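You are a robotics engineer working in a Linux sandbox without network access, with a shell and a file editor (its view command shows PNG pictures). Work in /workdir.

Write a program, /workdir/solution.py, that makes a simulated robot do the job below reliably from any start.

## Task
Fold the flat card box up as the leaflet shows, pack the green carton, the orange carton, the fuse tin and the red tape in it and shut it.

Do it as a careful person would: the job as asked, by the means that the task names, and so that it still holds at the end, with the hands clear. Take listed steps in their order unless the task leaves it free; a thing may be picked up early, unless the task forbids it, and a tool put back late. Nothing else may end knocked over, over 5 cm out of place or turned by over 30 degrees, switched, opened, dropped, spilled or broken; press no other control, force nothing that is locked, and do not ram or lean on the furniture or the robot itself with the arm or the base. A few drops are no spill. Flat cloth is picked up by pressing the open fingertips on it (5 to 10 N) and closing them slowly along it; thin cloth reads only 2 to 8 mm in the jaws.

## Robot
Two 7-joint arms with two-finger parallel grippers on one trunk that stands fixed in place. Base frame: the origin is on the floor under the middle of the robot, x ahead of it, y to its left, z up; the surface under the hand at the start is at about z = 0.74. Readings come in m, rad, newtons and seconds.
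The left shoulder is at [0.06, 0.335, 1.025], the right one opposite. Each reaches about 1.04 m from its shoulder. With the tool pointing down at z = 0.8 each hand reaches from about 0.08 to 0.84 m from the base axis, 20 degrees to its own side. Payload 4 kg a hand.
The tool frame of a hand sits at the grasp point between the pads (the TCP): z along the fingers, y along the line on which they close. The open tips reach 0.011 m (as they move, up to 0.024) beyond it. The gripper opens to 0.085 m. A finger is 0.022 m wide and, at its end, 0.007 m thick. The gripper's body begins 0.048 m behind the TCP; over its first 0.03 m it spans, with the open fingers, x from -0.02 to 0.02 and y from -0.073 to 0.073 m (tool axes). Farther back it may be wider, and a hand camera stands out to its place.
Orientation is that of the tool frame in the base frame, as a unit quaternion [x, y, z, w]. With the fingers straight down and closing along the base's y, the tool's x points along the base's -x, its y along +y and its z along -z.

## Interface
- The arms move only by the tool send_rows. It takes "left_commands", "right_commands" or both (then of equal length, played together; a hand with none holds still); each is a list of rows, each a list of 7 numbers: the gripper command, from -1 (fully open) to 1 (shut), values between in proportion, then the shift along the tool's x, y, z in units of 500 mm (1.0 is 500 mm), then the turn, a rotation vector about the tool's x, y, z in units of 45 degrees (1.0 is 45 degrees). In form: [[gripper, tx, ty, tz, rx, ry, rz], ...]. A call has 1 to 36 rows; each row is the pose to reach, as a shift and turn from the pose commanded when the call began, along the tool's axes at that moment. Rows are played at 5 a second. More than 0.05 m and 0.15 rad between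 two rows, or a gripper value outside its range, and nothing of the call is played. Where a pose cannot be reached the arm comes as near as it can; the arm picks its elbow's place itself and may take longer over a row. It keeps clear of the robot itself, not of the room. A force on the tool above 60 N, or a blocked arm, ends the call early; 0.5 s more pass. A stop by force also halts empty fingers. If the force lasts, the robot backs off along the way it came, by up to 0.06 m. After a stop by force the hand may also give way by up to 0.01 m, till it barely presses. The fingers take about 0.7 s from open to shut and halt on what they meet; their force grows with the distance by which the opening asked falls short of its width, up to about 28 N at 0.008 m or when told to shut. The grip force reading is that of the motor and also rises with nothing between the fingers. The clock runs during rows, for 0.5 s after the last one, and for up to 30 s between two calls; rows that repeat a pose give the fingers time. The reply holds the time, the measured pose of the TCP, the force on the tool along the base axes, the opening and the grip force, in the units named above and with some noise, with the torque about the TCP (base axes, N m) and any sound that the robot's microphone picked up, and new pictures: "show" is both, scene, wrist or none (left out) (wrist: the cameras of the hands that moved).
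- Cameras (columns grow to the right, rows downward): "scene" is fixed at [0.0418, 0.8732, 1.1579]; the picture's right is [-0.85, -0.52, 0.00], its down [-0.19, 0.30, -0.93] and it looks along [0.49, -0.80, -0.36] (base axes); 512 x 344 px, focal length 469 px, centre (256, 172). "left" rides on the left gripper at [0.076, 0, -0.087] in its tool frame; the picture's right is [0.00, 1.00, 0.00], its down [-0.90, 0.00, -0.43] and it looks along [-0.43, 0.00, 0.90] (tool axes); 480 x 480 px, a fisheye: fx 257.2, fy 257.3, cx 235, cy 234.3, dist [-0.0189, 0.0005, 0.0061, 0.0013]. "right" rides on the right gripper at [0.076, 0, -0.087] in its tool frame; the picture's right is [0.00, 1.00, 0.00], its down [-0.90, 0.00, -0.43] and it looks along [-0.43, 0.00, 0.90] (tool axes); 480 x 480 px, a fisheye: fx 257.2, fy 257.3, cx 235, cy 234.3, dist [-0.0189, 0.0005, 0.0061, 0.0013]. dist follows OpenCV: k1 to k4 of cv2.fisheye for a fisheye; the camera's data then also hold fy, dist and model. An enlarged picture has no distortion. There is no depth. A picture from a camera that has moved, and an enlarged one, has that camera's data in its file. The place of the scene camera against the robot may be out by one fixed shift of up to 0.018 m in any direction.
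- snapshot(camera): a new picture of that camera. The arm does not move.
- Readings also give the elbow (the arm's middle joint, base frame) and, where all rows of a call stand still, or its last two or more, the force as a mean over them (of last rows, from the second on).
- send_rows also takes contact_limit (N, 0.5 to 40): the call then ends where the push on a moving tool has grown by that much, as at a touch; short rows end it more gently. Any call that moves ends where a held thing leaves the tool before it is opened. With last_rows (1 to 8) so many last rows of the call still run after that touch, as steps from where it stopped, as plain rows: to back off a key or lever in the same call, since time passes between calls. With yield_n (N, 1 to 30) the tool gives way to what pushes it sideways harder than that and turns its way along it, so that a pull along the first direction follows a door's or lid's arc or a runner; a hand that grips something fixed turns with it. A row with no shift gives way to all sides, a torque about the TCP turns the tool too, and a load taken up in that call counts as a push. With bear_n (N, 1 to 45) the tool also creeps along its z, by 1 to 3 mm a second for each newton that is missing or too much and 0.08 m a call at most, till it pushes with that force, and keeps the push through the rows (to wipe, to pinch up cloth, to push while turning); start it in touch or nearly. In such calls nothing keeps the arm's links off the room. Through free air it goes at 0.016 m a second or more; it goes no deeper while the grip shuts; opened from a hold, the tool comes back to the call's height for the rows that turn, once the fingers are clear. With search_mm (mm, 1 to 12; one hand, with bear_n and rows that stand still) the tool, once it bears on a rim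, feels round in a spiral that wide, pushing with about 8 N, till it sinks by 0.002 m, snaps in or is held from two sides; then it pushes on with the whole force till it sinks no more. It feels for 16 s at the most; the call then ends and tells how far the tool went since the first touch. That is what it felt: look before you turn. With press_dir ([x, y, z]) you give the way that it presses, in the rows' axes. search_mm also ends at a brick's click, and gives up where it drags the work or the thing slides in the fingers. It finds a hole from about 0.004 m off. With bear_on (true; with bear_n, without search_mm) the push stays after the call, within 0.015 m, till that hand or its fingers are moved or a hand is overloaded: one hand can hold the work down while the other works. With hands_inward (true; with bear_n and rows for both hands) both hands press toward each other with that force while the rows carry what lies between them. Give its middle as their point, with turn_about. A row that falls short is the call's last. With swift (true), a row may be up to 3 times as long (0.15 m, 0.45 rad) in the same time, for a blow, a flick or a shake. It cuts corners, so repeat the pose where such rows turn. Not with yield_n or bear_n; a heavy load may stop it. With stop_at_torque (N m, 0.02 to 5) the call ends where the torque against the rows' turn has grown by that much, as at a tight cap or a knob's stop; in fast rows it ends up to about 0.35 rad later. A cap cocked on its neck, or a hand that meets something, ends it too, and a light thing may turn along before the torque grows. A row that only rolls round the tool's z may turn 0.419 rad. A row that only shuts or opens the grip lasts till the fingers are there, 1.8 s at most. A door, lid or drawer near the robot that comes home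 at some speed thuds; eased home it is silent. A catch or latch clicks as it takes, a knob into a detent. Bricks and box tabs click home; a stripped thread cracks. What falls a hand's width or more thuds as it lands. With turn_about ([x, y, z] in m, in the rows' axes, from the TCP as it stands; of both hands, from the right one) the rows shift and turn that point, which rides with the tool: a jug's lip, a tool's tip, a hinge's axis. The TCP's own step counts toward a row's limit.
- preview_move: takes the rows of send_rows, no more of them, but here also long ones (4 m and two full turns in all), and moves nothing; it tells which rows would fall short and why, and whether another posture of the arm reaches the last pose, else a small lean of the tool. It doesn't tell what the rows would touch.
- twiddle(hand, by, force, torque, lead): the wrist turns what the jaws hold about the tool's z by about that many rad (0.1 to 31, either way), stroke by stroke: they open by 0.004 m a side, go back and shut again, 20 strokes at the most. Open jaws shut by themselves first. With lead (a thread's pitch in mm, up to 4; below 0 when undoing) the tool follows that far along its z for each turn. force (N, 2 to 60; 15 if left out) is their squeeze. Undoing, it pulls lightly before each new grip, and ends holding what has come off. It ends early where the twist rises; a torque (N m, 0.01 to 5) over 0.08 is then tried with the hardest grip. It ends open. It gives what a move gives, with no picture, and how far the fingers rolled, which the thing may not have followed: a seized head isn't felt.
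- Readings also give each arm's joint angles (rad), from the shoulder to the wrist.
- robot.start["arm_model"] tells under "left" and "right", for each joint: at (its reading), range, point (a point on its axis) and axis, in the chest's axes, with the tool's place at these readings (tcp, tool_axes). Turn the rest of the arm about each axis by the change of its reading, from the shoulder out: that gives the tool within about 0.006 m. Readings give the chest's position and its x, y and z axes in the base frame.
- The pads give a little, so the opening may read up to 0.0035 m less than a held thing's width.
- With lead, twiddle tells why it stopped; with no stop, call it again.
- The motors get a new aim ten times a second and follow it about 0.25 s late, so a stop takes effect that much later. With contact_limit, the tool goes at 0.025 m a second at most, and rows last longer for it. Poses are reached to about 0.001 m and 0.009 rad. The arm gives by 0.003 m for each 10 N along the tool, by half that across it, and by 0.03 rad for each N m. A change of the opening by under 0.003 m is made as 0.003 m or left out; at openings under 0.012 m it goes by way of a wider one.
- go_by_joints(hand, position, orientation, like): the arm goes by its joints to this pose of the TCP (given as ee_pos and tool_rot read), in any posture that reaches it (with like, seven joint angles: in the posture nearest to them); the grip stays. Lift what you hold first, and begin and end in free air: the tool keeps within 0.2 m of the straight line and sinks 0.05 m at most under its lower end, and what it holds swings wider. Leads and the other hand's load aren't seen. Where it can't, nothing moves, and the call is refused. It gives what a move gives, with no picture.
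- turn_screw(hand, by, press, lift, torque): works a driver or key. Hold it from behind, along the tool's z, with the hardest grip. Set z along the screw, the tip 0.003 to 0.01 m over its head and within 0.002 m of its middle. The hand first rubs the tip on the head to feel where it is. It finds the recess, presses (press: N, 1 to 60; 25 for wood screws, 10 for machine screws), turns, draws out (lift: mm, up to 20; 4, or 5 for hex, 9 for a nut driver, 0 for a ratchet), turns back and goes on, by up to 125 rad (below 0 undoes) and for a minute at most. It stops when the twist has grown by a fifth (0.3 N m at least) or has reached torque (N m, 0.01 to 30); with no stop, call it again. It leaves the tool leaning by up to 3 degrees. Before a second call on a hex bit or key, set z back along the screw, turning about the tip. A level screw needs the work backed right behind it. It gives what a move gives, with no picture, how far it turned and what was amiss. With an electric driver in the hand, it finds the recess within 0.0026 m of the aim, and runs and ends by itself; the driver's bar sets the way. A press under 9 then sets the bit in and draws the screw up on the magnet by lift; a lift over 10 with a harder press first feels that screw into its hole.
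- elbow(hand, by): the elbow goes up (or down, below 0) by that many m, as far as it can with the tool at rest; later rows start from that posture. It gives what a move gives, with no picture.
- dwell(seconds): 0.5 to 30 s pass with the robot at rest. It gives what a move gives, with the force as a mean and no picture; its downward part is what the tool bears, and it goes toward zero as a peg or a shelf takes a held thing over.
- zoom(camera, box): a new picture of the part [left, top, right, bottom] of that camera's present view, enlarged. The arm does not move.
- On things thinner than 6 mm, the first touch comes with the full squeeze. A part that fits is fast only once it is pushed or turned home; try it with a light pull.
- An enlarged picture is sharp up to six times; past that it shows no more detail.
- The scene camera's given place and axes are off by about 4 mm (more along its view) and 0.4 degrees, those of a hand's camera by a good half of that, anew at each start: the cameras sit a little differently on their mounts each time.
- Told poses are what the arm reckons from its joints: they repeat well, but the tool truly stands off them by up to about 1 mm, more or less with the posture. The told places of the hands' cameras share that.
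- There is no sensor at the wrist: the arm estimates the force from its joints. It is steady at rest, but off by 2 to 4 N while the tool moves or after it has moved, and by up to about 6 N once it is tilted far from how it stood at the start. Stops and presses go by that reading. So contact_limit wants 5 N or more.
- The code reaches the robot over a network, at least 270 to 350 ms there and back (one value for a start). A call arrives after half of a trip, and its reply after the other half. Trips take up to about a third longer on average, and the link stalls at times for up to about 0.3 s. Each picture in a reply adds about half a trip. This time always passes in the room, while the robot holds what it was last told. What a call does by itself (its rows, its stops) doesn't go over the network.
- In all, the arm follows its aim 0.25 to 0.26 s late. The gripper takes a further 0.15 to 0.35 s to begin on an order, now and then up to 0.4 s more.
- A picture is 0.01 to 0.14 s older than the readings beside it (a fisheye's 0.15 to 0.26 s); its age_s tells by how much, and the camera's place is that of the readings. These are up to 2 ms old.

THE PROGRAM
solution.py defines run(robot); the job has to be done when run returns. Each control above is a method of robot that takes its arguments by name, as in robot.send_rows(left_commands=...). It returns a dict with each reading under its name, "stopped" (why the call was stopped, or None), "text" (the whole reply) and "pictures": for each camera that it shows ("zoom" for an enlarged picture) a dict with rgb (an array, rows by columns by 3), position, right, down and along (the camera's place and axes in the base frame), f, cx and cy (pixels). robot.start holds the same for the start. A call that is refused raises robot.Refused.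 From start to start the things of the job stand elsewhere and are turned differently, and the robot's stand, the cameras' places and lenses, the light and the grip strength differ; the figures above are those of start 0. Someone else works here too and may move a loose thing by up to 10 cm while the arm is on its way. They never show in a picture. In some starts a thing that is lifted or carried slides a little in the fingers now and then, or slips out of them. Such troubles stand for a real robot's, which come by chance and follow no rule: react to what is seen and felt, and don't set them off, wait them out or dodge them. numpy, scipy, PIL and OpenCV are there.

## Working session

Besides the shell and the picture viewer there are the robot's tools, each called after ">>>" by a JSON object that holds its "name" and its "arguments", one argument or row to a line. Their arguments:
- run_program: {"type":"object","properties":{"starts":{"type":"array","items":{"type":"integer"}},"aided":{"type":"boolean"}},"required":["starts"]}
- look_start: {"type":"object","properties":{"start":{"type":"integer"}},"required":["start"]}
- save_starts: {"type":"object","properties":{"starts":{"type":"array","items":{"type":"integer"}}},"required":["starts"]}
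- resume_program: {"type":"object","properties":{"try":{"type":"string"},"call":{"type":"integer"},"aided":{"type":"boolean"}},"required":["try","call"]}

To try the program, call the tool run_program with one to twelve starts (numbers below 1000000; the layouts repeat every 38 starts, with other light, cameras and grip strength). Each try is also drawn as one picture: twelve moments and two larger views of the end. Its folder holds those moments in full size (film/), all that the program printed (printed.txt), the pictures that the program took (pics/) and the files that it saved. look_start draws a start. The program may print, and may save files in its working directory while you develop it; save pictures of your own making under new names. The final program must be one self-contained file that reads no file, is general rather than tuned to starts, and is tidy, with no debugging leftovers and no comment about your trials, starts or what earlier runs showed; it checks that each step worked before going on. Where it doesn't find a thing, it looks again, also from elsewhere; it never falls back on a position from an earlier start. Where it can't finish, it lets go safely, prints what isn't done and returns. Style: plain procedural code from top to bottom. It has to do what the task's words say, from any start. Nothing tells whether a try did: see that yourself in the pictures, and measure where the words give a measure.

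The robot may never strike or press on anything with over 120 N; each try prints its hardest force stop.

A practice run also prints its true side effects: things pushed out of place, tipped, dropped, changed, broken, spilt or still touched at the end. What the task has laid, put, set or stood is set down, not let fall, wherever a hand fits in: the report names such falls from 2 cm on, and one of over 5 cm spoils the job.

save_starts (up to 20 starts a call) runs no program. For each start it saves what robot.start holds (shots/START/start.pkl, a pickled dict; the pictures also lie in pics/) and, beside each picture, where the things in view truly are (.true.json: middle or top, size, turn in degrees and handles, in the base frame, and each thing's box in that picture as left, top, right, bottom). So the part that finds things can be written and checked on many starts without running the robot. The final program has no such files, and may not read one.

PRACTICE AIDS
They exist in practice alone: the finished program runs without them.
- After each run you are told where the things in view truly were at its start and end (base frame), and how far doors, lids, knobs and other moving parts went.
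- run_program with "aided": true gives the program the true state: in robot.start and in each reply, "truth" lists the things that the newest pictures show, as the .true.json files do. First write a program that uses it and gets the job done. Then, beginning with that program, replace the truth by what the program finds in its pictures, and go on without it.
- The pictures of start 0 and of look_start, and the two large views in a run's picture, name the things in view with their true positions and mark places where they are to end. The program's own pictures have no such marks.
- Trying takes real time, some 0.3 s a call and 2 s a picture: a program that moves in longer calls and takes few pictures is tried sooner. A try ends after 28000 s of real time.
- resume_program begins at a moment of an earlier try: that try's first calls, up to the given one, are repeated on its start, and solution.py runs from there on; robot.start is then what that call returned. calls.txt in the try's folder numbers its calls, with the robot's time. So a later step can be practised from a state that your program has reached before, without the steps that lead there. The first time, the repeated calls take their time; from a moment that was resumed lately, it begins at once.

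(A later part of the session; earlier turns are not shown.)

```bash
cd /workdir && cat runs/062_start*/log.txt | grep -v "touch\|took\|tuck\|^cal" | cut -c1-170
```

```text
  goods8 R0.91(0,2,-3) G0.87(-1,2,-6;-0) O0.86(1,-0,-0;-1) F0.86(1,3,-6)
  goods9 R1.01(0,1,-4) O0.99(-3,0,-6;1) G0.97(-2,-1,-5;-0) F0.96(1,-0,-4)
  goods10 F0.87(-2,2,-6) R0.57(12,-5,-2) G0.47(3,1,0;-0) G-tilt90
  goods11 G0.52(1,-7,6;3) F0.47(-12,3,-11) O0.39(2,8,-11;-74) G-tilt90
  goods12 R0.88(-2,2,-4) F0.84(-6,5,-11) G0.50(0,-3,0;-1) G-tilt90
TUMBLED green carton {'name': 'green carton', 'centre': [0.661, -0.35, 0.759], 'size': [0.066, 0.038, 0.028], 'yaw': 3.0, 'tilt': 90, 'foot_top_z': [0.74, 0.778]}
  goods13 O1.04(-1,-1,-5;-0) R1.02(0,-0,-2) F0.92(2,-2,-6) G-tilt90
  goods14 R1.00(-1,2,-3) F0.92(-3,0,-6) G0.67(1,-3,0;0) G-tilt90 O-tilt90
  goods15 R0.98(-2,1,-3) F0.93(-7,1,-7) G0.69(-2,3,7;-1) O0.41(-0,4,8;0) G-tilt90 O-tilt90
  goods16 F0.89(-6,3,-11) G0.45(-3,3,4;3) R0.41(1,-0,-1) O0.39(-2,-8,10;-3) G-tilt90 O-tilt90
TUMBLED orange carton {'name': 'orange carton', 'centre': [0.654, -0.262, 0.76], 'size': [0.06, 0.04, 0.024], 'yaw': 1.0, 'tilt': 90, 'foot_top_z': [0.74, 0.78]}
  goods17 F0.93(-4,0,-6) R0.47(-4,5,-8) G-tilt90 O-tilt90
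  goods18 R0.99(-1,0,-2) F0.85(-2,-2,-7) G-tilt90 O-tilt90
     > right hand out of reach, approached as far as the arm can: row 11 (row 11: joint 6 at its end (1 is at the shoulder); short by 0.002 m and 0.07 rad)
  goods19 R1.02(-2,1,-3) G0.82(-1,2,5;1) F0.73(-3,-12,0) O0.62(0,5,12;-1) G-tilt90 O-tilt90 F-tilt180
  goods20 R0.99(-3,1,-3) F0.76(-3,-12,0) O0.66(-1,3,10;1) G0.62(-4,24,0;1) G-tilt90 O-tilt90 F-tilt180
  goods21 R0.98(-2,1,-1) F0.83(-4,-13,0) O0.46(-2,4,12;1) G-tilt90 O-tilt90 F-tilt180
TUMBLED fuse tin {'name': 'fuse tin', 'centre': [0.596, -0.175, 0.75], 'size': [0.045, 0.045, 0.02], 'yaw': -146.0, 'tilt': 180, 'foot_top_z': [0.74, 0.76]}
  goods22 R1.00(-2,0,-3) G-tilt90 O-tilt90 F-tilt180
  goods23 R0.87(107,64,-11) F0.68(-4,-12,0) G-tilt90 O-tilt90 F-tilt180
  goods24 R0.89(107,63,-11) F0.73(-5,-13,0) O0.38(-4,-2,0;19) G-tilt90 O-tilt90 F-tilt180
  goods25 R0.83(106,63,-11) F0.75(-5,-13,0) G-tilt90 O-tilt90 F-tilt180
TUMBLED red tape {'name': 'red tape', 'centre': [0.408, -0.165, 0.76], 'size': [0.052, 0.052, 0.019], 'yaw': 115.0, 'tilt': 0, 'foot_top_z': [0.751, 0.77]}
shut_lid call 92
end 
  goods8 R0.89(-1,-0,1) O0.89(-1,0,1;0) F0.85(5,2,-11) G0.84(-2,-1,1;-1)
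  goods9 R1.02(-1,0,-4) O0.98(-2,-1,-4;0) F0.92(-0,1,-5) G0.85(-0,-2,-4;0)
  goods10 F0.91(-3,1,-6) O0.86(-3,-0,-4;0) G0.84(-1,1,0;-0) R0.59(-3,1,-5)
  goods11 G0.89(-2,1,0;1) R0.85(-1,1,-2) F0.75(-6,1,-5) O0.63(30,0,-4;4)
  goods12 O0.87(0,1,-1;1) G0.86(-1,-0,0;0) F0.58(-2,8,-11)
TUMBLED green carton {'name': 'green carton', 'centre': [0.602, -0.397, 0.754], 'size': [0.066, 0.038, 0.028], 'yaw': -89.0, 'tilt': 0, 'foot_top_z': [0.74, 0.768]}
  goods13 O1.03(-1,-1,-3;1) R1.00(-0,0,-2) F0.90(3,1,-6) G0.50(-4,-0,0;-2)
  goods14 R0.97(-5,-0,-6) F0.89(-5,-1,-8) G0.85(-1,1,0;1) O0.76(-1,-1,0;-1) O-tilt180
  goods15 G0.87(-1,1,0;-1) F0.86(-7,2,-6) O0.84(-0,-1,0;0) R0.45(-13,1,-11) O-tilt180
  goods16 R0.95(-6,2,-7) G0.91(-1,1,0;-1) F0.90(-6,2,-10) O0.74(0,-1,0;-1) O-tilt180
TUMBLED orange carton {'name': 'orange carton', 'centre': [0.642, -0.215, 0.752], 'size': [0.06, 0.04, 0.024], 'yaw': 41.0, 'tilt': 180, 'foot_top_z': [0.74, 0.764]}
  goods17 R1.02(-3,1,-4) F0.89(-2,1,-4) O-tilt180
     > right hand out of reach, approached as far as the arm can: row 11 (row 11: joint 6 at its end (1 is at the shoulder); short by 0.001 m and 0.07 rad)
  goods18 R0.94(-7,-3,-7) F0.90(-102,-56,-84) G0.82(-2,2,0;0) O0.67(-1,1,0;-2) O-tilt180 F-tilt77
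  goods19 O0.77(1,0,0;-0) R0.73(0,1,-0) F0.55(-101,-55,-84) G0.42(-2,2,0;-2) O-tilt180 F-tilt77
  goods20 R0.94(-5,0,-5) F0.88(-102,-55,-84) O0.76(-0,0,0;-1) O-tilt180 F-tilt77
TUMBLED fuse tin {'name': 'fuse tin', 'centre': [0.599, -0.166, 0.849], 'size': [0.045, 0.045, 0.02], 'yaw': -100.0, 'tilt': 77, 'foot_top_z': [0.824, 0.875]}
  goods21 R1.00(-1,0,-3) F0.44(-106,-58,-77) O-tilt180 F-tilt77
  goods22 F0.89(-103,-56,-84) R0.84(175,137,-11) G0.82(-3,2,0;-0) O0.77(-1,0,0;-1) O-tilt180 F-tilt77
  goods23 F0.94(-102,-55,-84) R0.86(175,137,-11) O0.53(-1,-0,0;-1) O-tilt180 F-tilt77
  goods24 F0.97(-103,-55,-84) O0.78(-1,-0,0;-0) R0.78(175,137,-11) O-tilt180 F-tilt77
TUMBLED red tape {'name': 'red tape', 'centre': [0.341, -0.238, 0.76], 'size': [0.052, 0.052, 0.019], 'yaw': 177.0, 'tilt': 0, 'foot_top_z': [0.751, 0.77]}
shut_lid call 90
end 
```

```bash
cd /workdir; ls; wc -l src/*.py
```

```text
__pycache__
brief.sh
crop.py
dev.py
dev_truth.py
e.py
goods_res.pkl
goods_set.pkl
last.sh
lg.sh
lib0.py
lib1.py
m.png
mk.sh
mont.py
o17.png
o22.png
ops1.py
ops2.py
p_exp.py
p_shut.py
pics
prog.py
rs.sh
runs
shots
sol_040.py
solution.py
src
src_040
src_045
src_056
src_bak1
start0
sub.py
t1.py
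t10.py
t11.py
t12.py
t13.py
t14.py
t15.py
t16.py
t17.py
t18.py
t19.py
t2.py
t20.py
t3.py
t4.py
t5.py
t6.py
t7.py
t8.py
t9.py
tab.py
v1.py
v2.py
v3.py
vt.py
x1.py
x2.py
x3.py
x4.py
x5.py
x6.py
x_res.py
  131 src/a_head.py
  318 src/b_vision.py
  273 src/d_motion.py
  376 src/e_fold.py
  183 src/f_pack.py
   73 src/g_run.py
 1354 total
```

```bash
cd /workdir; cat src/a_head.py src/b_vision.py
```

```text
"""Folds a flat card box, packs four goods in it and shuts it.

Box frame: origin on the table under the middle of the box's floor, X across the box,
Y from the front wall toward the lid, Z up. Lengths are in metres, angles in degrees.
"""
import re
from types import SimpleNamespace

import cv2
import numpy as np
from scipy.ndimage import gaussian_filter1d, map_coordinates
from scipy.spatial.transform import Rotation

HANDS = ('left', 'right')
OWN_SIDE = {'left': np.array([0., 1., 0.]), 'right': np.array([0., -1., 0.])}
UP = np.array([0., 0., 1.])
SHOULDER = {hand: np.array([0.06, 0., 1.025]) + 0.335 * side for hand, side in OWN_SIDE.items()}
WRIST = 0.334           # from the shut fingertips to the middle of the wrist
REACH = 0.7             # from the shoulder to the middle of the wrist, at the most
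STROKE = 0.085          # widest opening of the jaws
WORK_X = 0.52           # how far ahead of the robot the box is folded
TABLE = 0.74
CARD = 0.0027           # thickness of the card
SQUEEZE = 0.0035        # by how much the opening asked falls short of the width of the goods


def strip(near, far, half_near, half_far):
    return [(-half_near, near), (half_near, near), (half_far, far), (-half_far, far)]


# Panel: (panel it hangs on, way it points when flat, place of its crease along that way,
# outline in the flat blank, beginning with the crease).
PANELS = {
    'floor': (None, (0, 1), 0., strip(-0.0815, 0.0815, 0.0965, 0.0965)),
    'front wall': ('floor', (0, -1), 0.0815, strip(-0.0815, -0.1266, 0.0995, 0.0995)),
    'wall top': ('front wall', (0, -1), 0.1266, strip(-0.1266, -0.1335, 0.0955, 0.0955)),
    'inner wall': ('wall top', (0, -1), 0.1335, strip(-0.1335, -0.1768, 0.0932, 0.0908)),
    'back wall': ('floor', (0, 1), 0.0815, strip(0.0815, 0.1263, 0.0995, 0.0995)),
    'lid': ('back wall', (0, 1), 0.1263, strip(0.1263, 0.2796, 0.0925, 0.0925)),
    'lid flap': ('lid', (0, 1), 0.2796, strip(0.2796, 0.3163, 0.087, 0.076)),
}
SIDES = {'left': -1, 'right': 1}
ENDS = {'front': -1, 'back': 1}
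for side, sign in SIDES.items():
    for name, parent, way, crease, outline in (
            ('side', 'floor', (sign, 0), 0.0965,
             [(0.0965, -0.0785), (0.0965, 0.0785), (0.1413, 0.0785), (0.1413, -0.0785)]),
            ('front ear', side + ' side', (0, -1), 0.0785,
             [(0.1002, -0.0785), (0.1397, -0.0785), (0.1397, -0.1165), (0.1292, -0.1367), (0.1002, -0.1367)]),
            ('back ear', side + ' side', (0, 1), 0.0785,
             [(0.1002, 0.0785), (0.1397, 0.0785), (0.1397, 0.1105), (0.1292, 0.131), (0.1002, 0.131)]),
            ('lid wing', 'lid', (sign, 0), 0.0925,
             [(0.0925, 0.133), (0.0925, 0.273), (0.1287, 0.259), (0.1287, 0.174), (0.118, 0.152), (0.106, 0.139)])):
        PANELS[f'{side} {name}'] = (parent, way, crease, [(sign * x, y) for x, y in outline])
FLAT = dict.fromkeys(list(PANELS)[1:], 0)
LOCKED = {name: 89.5 for name in FLAT if 'side' in name or 'front' in name} | {'wall top': 92, 'inner wall': 87}
SHUT = {'back wall': 87, 'lid': 93, 'lid flap': 90}

# For each of the goods: its size, its place in the box, its hue less that of the table's wood,
# the saturation from which that hue counts, and how pale it may be against the wood (the tin's base is bare metal).
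GOODS = {
    'green carton': dict(size=(0.066, 0.038, 0.028), place=(-0.041, 0.032), hue=(35, 150), vivid=0.1, pale=0.47),
    'orange carton': dict(size=(0.06, 0.04, 0.024), place=(0.041, 0.032), hue=(-18, -4), vivid=0.2, pale=0.47),
    'fuse tin': dict(size=(0.045, 0.045, 0.02), place=(-0.04, -0.029), hue=(165, 220), vivid=0.18, pale=0.9),
    'red tape': dict(size=(0.052, 0.052, 0.019), place=(0.038, -0.029), hue=(-42, -17), vivid=0.25, pale=0.47),
}
FAINT, CLEAR = 0.37, 0.6    # scores of a match that needs a second look and of one that does not

S = SimpleNamespace()   # the robot, its last reply, and what is known about the box


class Failed(Exception):
    """A step that could not be done."""


def require(condition, trouble):
    if not condition:
        raise Failed(trouble)


# ---------------------------------------------------------------- geometry

def unit(v):
    return np.asarray(v, float) / np.linalg.norm(v)


def turn(axis, angle):
    return Rotation.from_rotvec(unit(axis) * np.radians(angle)).as_matrix()


def cos(angle):
    return np.cos(np.radians(angle))


def sin(angle):
    return np.sin(np.radians(angle))


def level(angle):
    return np.array([cos(angle), sin(angle), 0.])


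def rising(way, angle):
    """The level direction `way`, raised by `angle`."""
    return way * cos(angle) + UP * sin(angle)


def box_way(x, y, z=0.):
    """A direction of the box frame in the base frame."""
    return turn(UP, S.box['yaw']) @ (x, y, z)


def box_point(x, y, z=0.):
    """A point of the box frame in the base frame."""
    return np.array([S.box['x'], S.box['y'], TABLE]) + box_way(x, y, z)


def panel_frames(box):
    """For each panel, the rotation and shift that take the flat blank to where the panel is."""
    frames = {}
    for name, (parent, (x, y), crease, _) in PANELS.items():
        if parent is None:
            frames[name] = turn(UP, box['yaw']), np.array([box['x'], box['y'], TABLE + CARD / 2])
        elif box[name] == 0:
            frames[name] = frames[parent]
        else:
            rotation, shift = frames[parent]
            fold, hinge = turn((y, -x, 0), box[name]), np.array([x, y, 0]) * crease
            frames[name] = rotation @ fold, shift + rotation @ (hinge - fold @ hinge)
    return frames


# ---------------------------------------------------------------- pictures

def project(view, points):
    """Pixels at which a hand camera shows points of the base frame."""
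    p = (points - view.position) @ view.axes
    radius = np.hypot(p[..., 0], p[..., 1]) + 1e-9
    angle = np.minimum(np.arctan2(radius, p[..., 2]), 1.5)
    bent = angle * np.polyval([*view.dist[::-1], 1], angle ** 2)
    return view.centre + view.focus * p[..., :2] * (bent / radius)[..., None]


def sample(image, pixels):
    return map_coordinates(image, [pixels[..., 1], pixels[..., 0]], order=1)


def mount(view, error):
    """Places a view's camera, given the error of its mount (shift in mm, turn in degrees)."""
    view.position = view.told_position + view.told_axes @ error[:3] / 1000
    view.axes = view.told_axes @ Rotation.from_rotvec(np.radians(error[3:])).as_matrix()


def make_view(hand, picture):
    """A hand camera's picture, with its brightness and paleness and where they can be used."""
    rgb = cv2.GaussianBlur(picture['rgb'].astype(np.float32), (0, 0), 0.7) + 8
    view = SimpleNamespace(
        hand=hand, rgb=rgb, dist=np.array(picture['dist']), told_position=np.array(picture['position']),
        told_axes=np.column_stack([picture['right'], picture['down'], picture['along']]),
        centre=np.array([picture['cx'], picture['cy']]), focus=np.array([picture['f'], picture['fy']]),
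        layers=[np.log(rgb[..., 1]), 1.6 * np.log(rgb[..., 2] / rgb[..., 0])])
    mount(view, S.mount_error[hand])
    dark = (rgb.max(axis=2) < 0.3 * np.percentile(rgb[..., 0], 75)).astype(np.uint8)
    dark = cv2.dilate(cv2.morphologyEx(dark, cv2.MORPH_OPEN, np.ones((7, 7))), np.ones((9, 9)))
    dark[:4] = dark[-4:] = dark[:, :4] = dark[:, -4:] = 1
    view.clear = 1 - dark.astype(np.float32)
    return view


def cut_edges():
    """Cuts the panels' outlines into short pieces: panel, both ends, outward normal, whether on a crease."""
    pieces = []
    for name, (parent, _, _, outline) in PANELS.items():
        corners = np.array([(x, y, 0) for x, y in outline])
        for k, (a, b) in enumerate(zip(corners, np.roll(corners, -1, axis=0))):
            outward = unit(np.cross(b - a, UP))
            outward *= np.sign(outward @ (a - corners.mean(axis=0)))
            ends = np.linspace(a, b, round(np.linalg.norm(b - a) / 0.014) + 1)
            for start, end in zip(ends, ends[1:]):
                beyond = tuple(((start + end) / 2 + outward * 0.0003)[:2] * 1000)
                joined = any(cv2.pointPolygonTest(np.float32(other[3]) * 1000, beyond, False) > 0
                             for other in PANELS.values())
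                on_crease = k == 0 and parent is not None
                if on_crease or not joined:
                    pieces.append((name, (start, end), outward, on_crease))
    panel, ends, outward, on_crease = map(np.array, zip(*pieces))
    return SimpleNamespace(panel=panel, ends=ends, outward=outward, on_crease=on_crease,
                           index=np.array([list(PANELS).index(name) for name in panel]),
                           parent=np.array([list(PANELS).index(PANELS[name][0] or name) for name in panel]))


EDGES = cut_edges()


def edge_lines(box, eye, frames=None):
    """The ends of the edge pieces in the base frame, on the line that an eye sees of each."""
    rotations, shifts = map(np.array, zip(*(frames or panel_frames(box)).values()))
    rotation, parent_normal = rotations[EDGES.index], rotations[EDGES.parent, :, 2]
    ends = np.einsum('nij,nkj->nki', rotation, EDGES.ends) + shifts[EDGES.index, None]
    normal, outward = rotation[:, :, 2], np.einsum('nij,nj->ni', rotation, EDGES.outward)
    sees_face, sees_parent, sees_cut = (np.sum((eye - ends[:, 0]) * way, axis=1, keepdims=True) > 0
                                        for way in (normal, parent_normal, outward))
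    at_crease = (normal + parent_normal) * np.where(sees_face & sees_parent, 1, -0.7)
    at_cut = normal * np.where(sees_cut, 0, 2 * sees_face - 1)
    return ends + np.where(EDGES.on_crease[:, None], at_crease, at_cut)[:, None] * CARD / 2


def sharp_edges(box):
    """Which edge pieces stand out: the cut ones and those on a folded crease."""
    return ~EDGES.on_crease | np.array([abs(box.get(name, 0)) > 30 for name in PANELS])[EDGES.index]


def visible_edges(box, view):
    """The edge pieces in a picture: their ends in pixels and which of them nothing hides."""
    frames = panel_frames(box)
    ends = edge_lines(box, view.position, frames)
    pixels = project(view, ends)
    seen = sharp_edges(box) & (sample(view.clear, pixels).min(axis=1) > 0.9)
    seen &= np.linalg.norm(pixels[:, 1] - pixels[:, 0], axis=1) > 3
    for name, (rotation, shift) in frames.items():
        eye, points = (view.position - shift) @ rotation, (ends.mean(axis=1) - shift) @ rotation
        behind = seen & (points[:, 2] * np.sign(eye[2]) < -CARD * 0.7)
        if behind.any():
            hit = (eye + (points[behind] - eye) * (eye[2] / (eye[2] - points[behind, 2]))[:, None])[:, :2]
            corners = np.array(PANELS[name][3])
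            along, to_hit = np.roll(corners, -1, axis=0) - corners, hit[:, None] - corners
            hand_side = np.sign(along[:, 0] * to_hit[..., 1] - along[:, 1] * to_hit[..., 0])
            seen[behind] = abs(hand_side.sum(axis=1)) < len(corners)
    return pixels, seen


def contrast(view, ends, offsets):
    """How sharply a picture changes across edge pieces, at offsets (pixels) along their normals."""
    along = ends[:, 1] - ends[:, 0]
    normal = along[:, ::-1] * (1, -1) / np.linalg.norm(along, axis=1)[:, None]
    spots = ends[:, :1] + along[:, None] * np.linspace(0.1, 0.9, 5)[:, None]
    spots = spots[:, :, None] + normal[:, None, None] * np.asarray(offsets)[:, None]
    step = normal[:, None, None]
    change = sum((sample(layer, spots + step) - sample(layer, spots - step)) ** 2 for layer in view.layers)
    return np.sqrt(change).mean(axis=1), normal


def support(box, view):
    """The share of the box's edges that a picture bears out."""
    pixels, seen = visible_edges(box, view)
    found = contrast(view, pixels[seen], [-1, 0, 1])[0].max(axis=1)
    return np.clip((found - 0.08) / 0.17, 0, 1).sum() / max(len(found), 25)


def refine(box, views, angles=(), skipped=(), calibrate=False, reaches=(8, 5, 3, 2)):
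    """Fits the box's place, these fold angles and, if asked, the cameras' mounts to the pictures' edges."""
    keys = ['x', 'y', 'yaw', *angles]
    scale = np.array([0.001, 0.001, 0.2] + [1.] * len(angles))
    hands = HANDS if calibrate else ()
    prior = np.array([0.02] * 3 + [0.25] * len(angles) + [0.4, 0.4, 0.4, 4, 4, 4] * len(hands))

    def apply(values):
        for k, hand in enumerate(hands):
            S.mount_error[hand] = values[len(keys) + 6 * k:][:6]
            for view in views:
                if view.hand == hand:
                    mount(view, S.mount_error[hand])
        return {**box, **{key: box[key] + change for key, change in zip(keys, values[:len(keys)] * scale)}}

    def across(values):
        trial = apply(values)
        frames = panel_frames(trial)
        return np.concatenate([
            np.sum(project(view, edge_lines(trial, view.position, frames)[seen]).mean(axis=1) * normal, axis=1)
            for view, seen, normal in used])

    values = np.concatenate([np.zeros(len(keys)), *(S.mount_error[hand] for hand in hands)])
    for reach in reaches:
        used, shift, weight = [], [], []
        offsets = np.arange(-reach - 1, reach + 1.1, 0.25)
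        for view in views:
            pixels, seen = visible_edges(apply(values), view)
            seen &= ~np.isin(EDGES.panel, skipped)
            found, normal = contrast(view, pixels[seen], offsets)
            found = gaussian_filter1d(found, 4, axis=1)
            best = np.argmax(found * np.exp(-0.3 * (offsets / reach) ** 2), axis=1)
            used.append((view, seen, normal))
            shift.append(offsets[best])
            weight.append(np.clip((found.max(axis=1) - 0.07) / 0.15, 0, 1) * (abs(offsets[best]) <= reach))
        shift, weight, base = np.concatenate(shift), np.concatenate(weight), across(values)
        slope = np.column_stack([(across(values + 0.1 * e) - base) / 0.1 for e in np.eye(len(values))])
        change = np.zeros(len(values))
        for spread in np.geomspace(reach, 0.8, 6):
            trust = weight / (1 + ((shift - slope @ change) / spread) ** 2) ** 2
            change = np.linalg.solve(slope.T * trust @ slope + np.diag(prior ** 2),
                                     slope.T * trust @ shift - prior ** 2 * values)
        values = values + change
    return apply(values)


def plan_view(image, view, xs, ys, z):
    """A picture redrawn from straight above on the plane at height z; rows go along x, columns along y."""
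    points = np.stack(np.meshgrid(xs, ys, [z], indexing='ij'), axis=-1)[:, :, 0]
    return cv2.remap(image, project(view, points).astype(np.float32), None, cv2.INTER_LINEAR)


def search(box, views, span):
    """The box's best place within `span` of where it was taken to be, turned any way."""
    cell, margin, slack = 0.004, 88, int(span / 0.004)
    grid = np.arange(-margin - slack, margin + slack + 1) * cell
    middle = np.array([box['x'], box['y'], TABLE])
    ends = (edge_lines(box, middle + UP) - middle) @ turn(UP, box['yaw'])
    spots, along = ends.mean(axis=1), ends[:, 1] - ends[:, 0]
    storey = np.round((spots[:, 2] - CARD) / 0.011)
    useful = sharp_edges(box) & (storey < 11) & (abs(along[:, 2]) < 0.01)
    maps = {}
    for height in np.unique(storey[useful]):
        total, count = 0, 0.3
        for view in views:
            plans = [plan_view(cv2.GaussianBlur(image, (0, 0), 1.2), view, middle[0] + grid, middle[1] + grid,
                               TABLE + CARD + height * 0.011) for image in (*view.layers, view.clear)]
            clear = cv2.erode(plans.pop(), np.ones((3, 3))) > 0.99
            slopes = [np.gradient(plan) for plan in plans]
            change = [np.hypot(*(dy * cos(a) - dx * sin(a) for dx, dy in slopes)) for a in range(0, 180, 15)]
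            total, count = total + np.clip(np.array(change) / 0.15, 0, 1) * clear, count + clear
        maps[height] = [cv2.GaussianBlur(m, (0, 0), 1) - cv2.GaussianBlur(m, (0, 0), 5) for m in total / count]
    best, size = (-np.inf,), 2 * slack + 1
    for yaw in range(-180, 180, 2):
        cells = np.round(spots @ turn(UP, yaw).T / cell).astype(int) + margin
        slant = np.round((np.degrees(np.arctan2(along[:, 1], along[:, 0])) + yaw) / 15).astype(int) % 12
        score = sum(maps[z][k][i:i + size, j:j + size]
                    for z, k, (i, j, _) in zip(storey[useful], slant[useful], cells[useful]))
        best = max(best, (score.max(), yaw, *np.unravel_index(score.argmax(), score.shape)))
    return {**box, 'x': box['x'] + (best[2] - slack) * cell, 'y': box['y'] + (best[3] - slack) * cell,
            'yaw': best[1]}


def merit(box, view):
    """How well a picture bears out a state of the box; edges that would lie on one another count once."""
    pixels, seen = visible_edges(box, view)
    pixels = pixels[seen]
    marks = np.clip((contrast(view, pixels, [-1, 0, 1])[0].max(axis=1) - 0.06) / 0.14, 0, 1)
    start, along = pixels[:, 0], pixels[:, 1] - pixels[:, 0]
    apart = pixels.mean(axis=1)[:, None] - start
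    share = np.clip(np.sum(apart * along, axis=2) / np.sum(along ** 2, axis=1), 0, 1)
    crowd = np.sum(np.linalg.norm(apart - share[..., None] * along, axis=2) < 2.5, axis=1)
    return np.sum((marks - 0.4) / np.maximum(crowd, 1) * np.minimum(np.linalg.norm(along, axis=1) / 12, 1))


def states(box, name):
    """The fold angles that a panel, and those that move with it, may have after it has been worked on."""
    if name.endswith('side'):
        ears = [name.replace('side', end + ' ear') for end in ENDS]
        return [{name: a, **dict.fromkeys(ears, e)} for a in range(0, 103, 3) for e in (0, -20, -40) if a > 83 or not e]
    if name == 'front wall':
        lying = [(top // 11, top, top // 15) for top in range(0, 64, 9)]
        half_up = [(wall, top, inner) for wall in (20, 35, 44, 52, 60) for top in (35, 50, 64)
                   for inner in (4, 35, 55, 77)]
        return [{name: wall, 'wall top': top, 'inner wall': inner}
                for wall, top, inner in (*lying, *half_up, (90, 94, 86))]
    if name == 'back wall':
        return ([{name: a, 'lid': 0} for a in range(0, 50, 2)]
                + [{name: a, 'lid': b, 'lid flap': 90 if a + b > 165 else 52}
                   for a in (46, 54, 62, 70, 78, 87) for b in range(5, 96, 3 if a < 87 else 2)])
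    return [{name: a} for a in range(int(box[name]) - 20 if 'ear' in name else 0, 112, 2)]


def fit_box(box, view, panels):
    """The box as a picture shows it, near where it was taken to be; these panels may be folded any way."""
    choices = [states(box, name) for name in panels]
    loose = [name for choice in choices for name in choice[-1]]
    kept = {name: box[name] for name in FLAT if name not in loose}
    springy = [name for name in FLAT if box[name] != LOCKED.get(name) and name != 'back wall']
    box = refine(box, [view], [name for name in springy if abs(kept.get(name, 0)) > 10], skipped=loose)
    for _ in range(2):
        box = {**box, **kept}
        slid = [{'x': box['x'] - by * sin(box['yaw']), 'y': box['y'] + by * cos(box['yaw'])}
                for by in np.linspace(-0.009, 0.009, 13)]
        for choice in (*choices, slid):
            box = max(({**box, **state} for state in choice), key=lambda trial: merit(trial, view))
        box = refine(box, [view], [name for name in springy if abs(box[name]) > 10], reaches=(3, 2))
    return {**box, **kept}, support(box, view)


def rim(name, yaws):
    """Points round the foot of one of the goods, from its middle, and the outward normal at each, for each yaw."""
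    length, width, _ = GOODS[name]['size']
    if 'carton' in name:
        outward = np.repeat(1j ** np.arange(4), 6)
        points = outward * (1 + 1j * np.tile(np.linspace(-0.85, 0.85, 6), 4))
    else:
        points = outward = np.exp(2j * np.pi * np.arange(24) / 24)
    points = (points.real * length + 1j * points.imag * width) / 2
    turned = np.exp(1j * np.radians(yaws))[:, None]
    return [np.stack([v.real, v.imag, 0 * v.real], axis=-1) for v in (points * turned, outward * turned)]


def tint(view, name):
    """For each pixel: 1 in the colour of this one of the goods, 0 where pale as in a glare or on metal, else -1."""
    hue, vivid, light = cv2.split(cv2.cvtColor(np.maximum(view.rgb - 8, 0), cv2.COLOR_RGB2HSV))
    wood = (vivid > 0.35) & (view.clear > 0)
    low, high = GOODS[name]['hue']
    own = ((hue - np.median(hue[wood]) - low) % 360 < high - low) & (vivid > GOODS[name]['vivid'])
    light /= np.median(light[wood])
    pale = (vivid < GOODS[name]['pale'] * np.median(vivid[wood])) & (light > 0.45) & (view.clear > 0)
    return np.float32(np.where(own & (light > 0.25), 1, np.where(pale, 0, -1)))


def likeness(view, image, name, places, gap):
    """How like one of the goods a picture (log colours and tint) is at each place (x, y, z of the foot, yaw)."""
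    def look(points):
        return cv2.remap(image, project(view, points).astype(np.float32), None, cv2.INTER_LINEAR,
                         borderMode=cv2.BORDER_REPLICATE)

    def edge(line):
        across, along = (np.linalg.norm((look(line - way * gap) - look(line + way * gap))[..., :3], axis=-1)
                         for way in (outward, np.cross(outward, UP)))
        return (across / (across + 0.3) + (across - along) / (across + along + 0.03)) / 2

    foot, outward = rim(name, places[:, 3])
    foot, top = foot + places[:, None, :3], UP * GOODS[name]['size'][2]
    outline = foot + top * (np.sum((view.position - foot) * outward, axis=-1, keepdims=True) < 0)
    colour = look(foot + top - outward * 0.005)[..., 3] - np.maximum(look(outline + outward * 2 * gap)[..., 3], 0)
    edges = (edge(foot + top) + edge(outline)) / 2
    return edges.mean(axis=1) - 0.5 * edges.std(axis=1) + 0.25 * colour.mean(axis=1)


def spot_good(view, name):
    """Where a picture shows one of the goods best. The best places are scattered anew, ever more finely."""
    height, colour, random = GOODS[name]['size'][2], tint(view, name), np.random.default_rng(0)
    image = np.dstack([np.log(view.rgb), colour])
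    xs, ys = np.arange(0.24, 0.72, 0.005), np.arange(-0.3, 0.3, 0.005) + min(view.position[1], 0.02)
    likely = cv2.blur(plan_view(colour + 1, view, xs, ys, TABLE + 0.007 + height), (6, 6))
    i, j = np.nonzero(likely >= min(0.6, likely.max()))
    places = np.column_stack([xs[i], ys[j], np.full(len(i), TABLE + 0.007), random.uniform(0, 180, len(i))])
    for spread in np.geomspace(0.007, 0.0008, 12):
        scores = likeness(view, image, name, places, max(spread, 0.0015))
        kept = places[np.argsort(-scores)[:int(spread * 8000)]]
        places = np.repeat(kept, 600 // len(kept), axis=0)
        change = random.normal(size=places.shape) * spread * (0.5, 0.5, 1, 700 + 4e5 * spread)
        change[:, 2] = np.clip(places[:, 2] + change[:, 2], TABLE, TABLE + 0.012) - places[:, 2]
        sight = (places[:, :2] - view.position[:2]) / (places[:, 2:3] + height - view.position[2])
        change[:, :2] += sight * change[:, 2:3]
        places = np.vstack([kept, places + change])
    return SimpleNamespace(score=scores.max(), foot=kept[0, :3], yaw=kept[0, 3])


def spot_goods(view):
    """The goods that a picture shows. Where two seem to lie in one place, the better match has it."""
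    seen = {}
    for name, good in sorted(((name, spot_good(view, name)) for name in GOODS), key=lambda item: -item[1].score):
        if good.score > FAINT and all(np.linalg.norm(good.foot - taken.foot) > 0.03 for taken in seen.values()):
            seen[name] = good
    return seen
```

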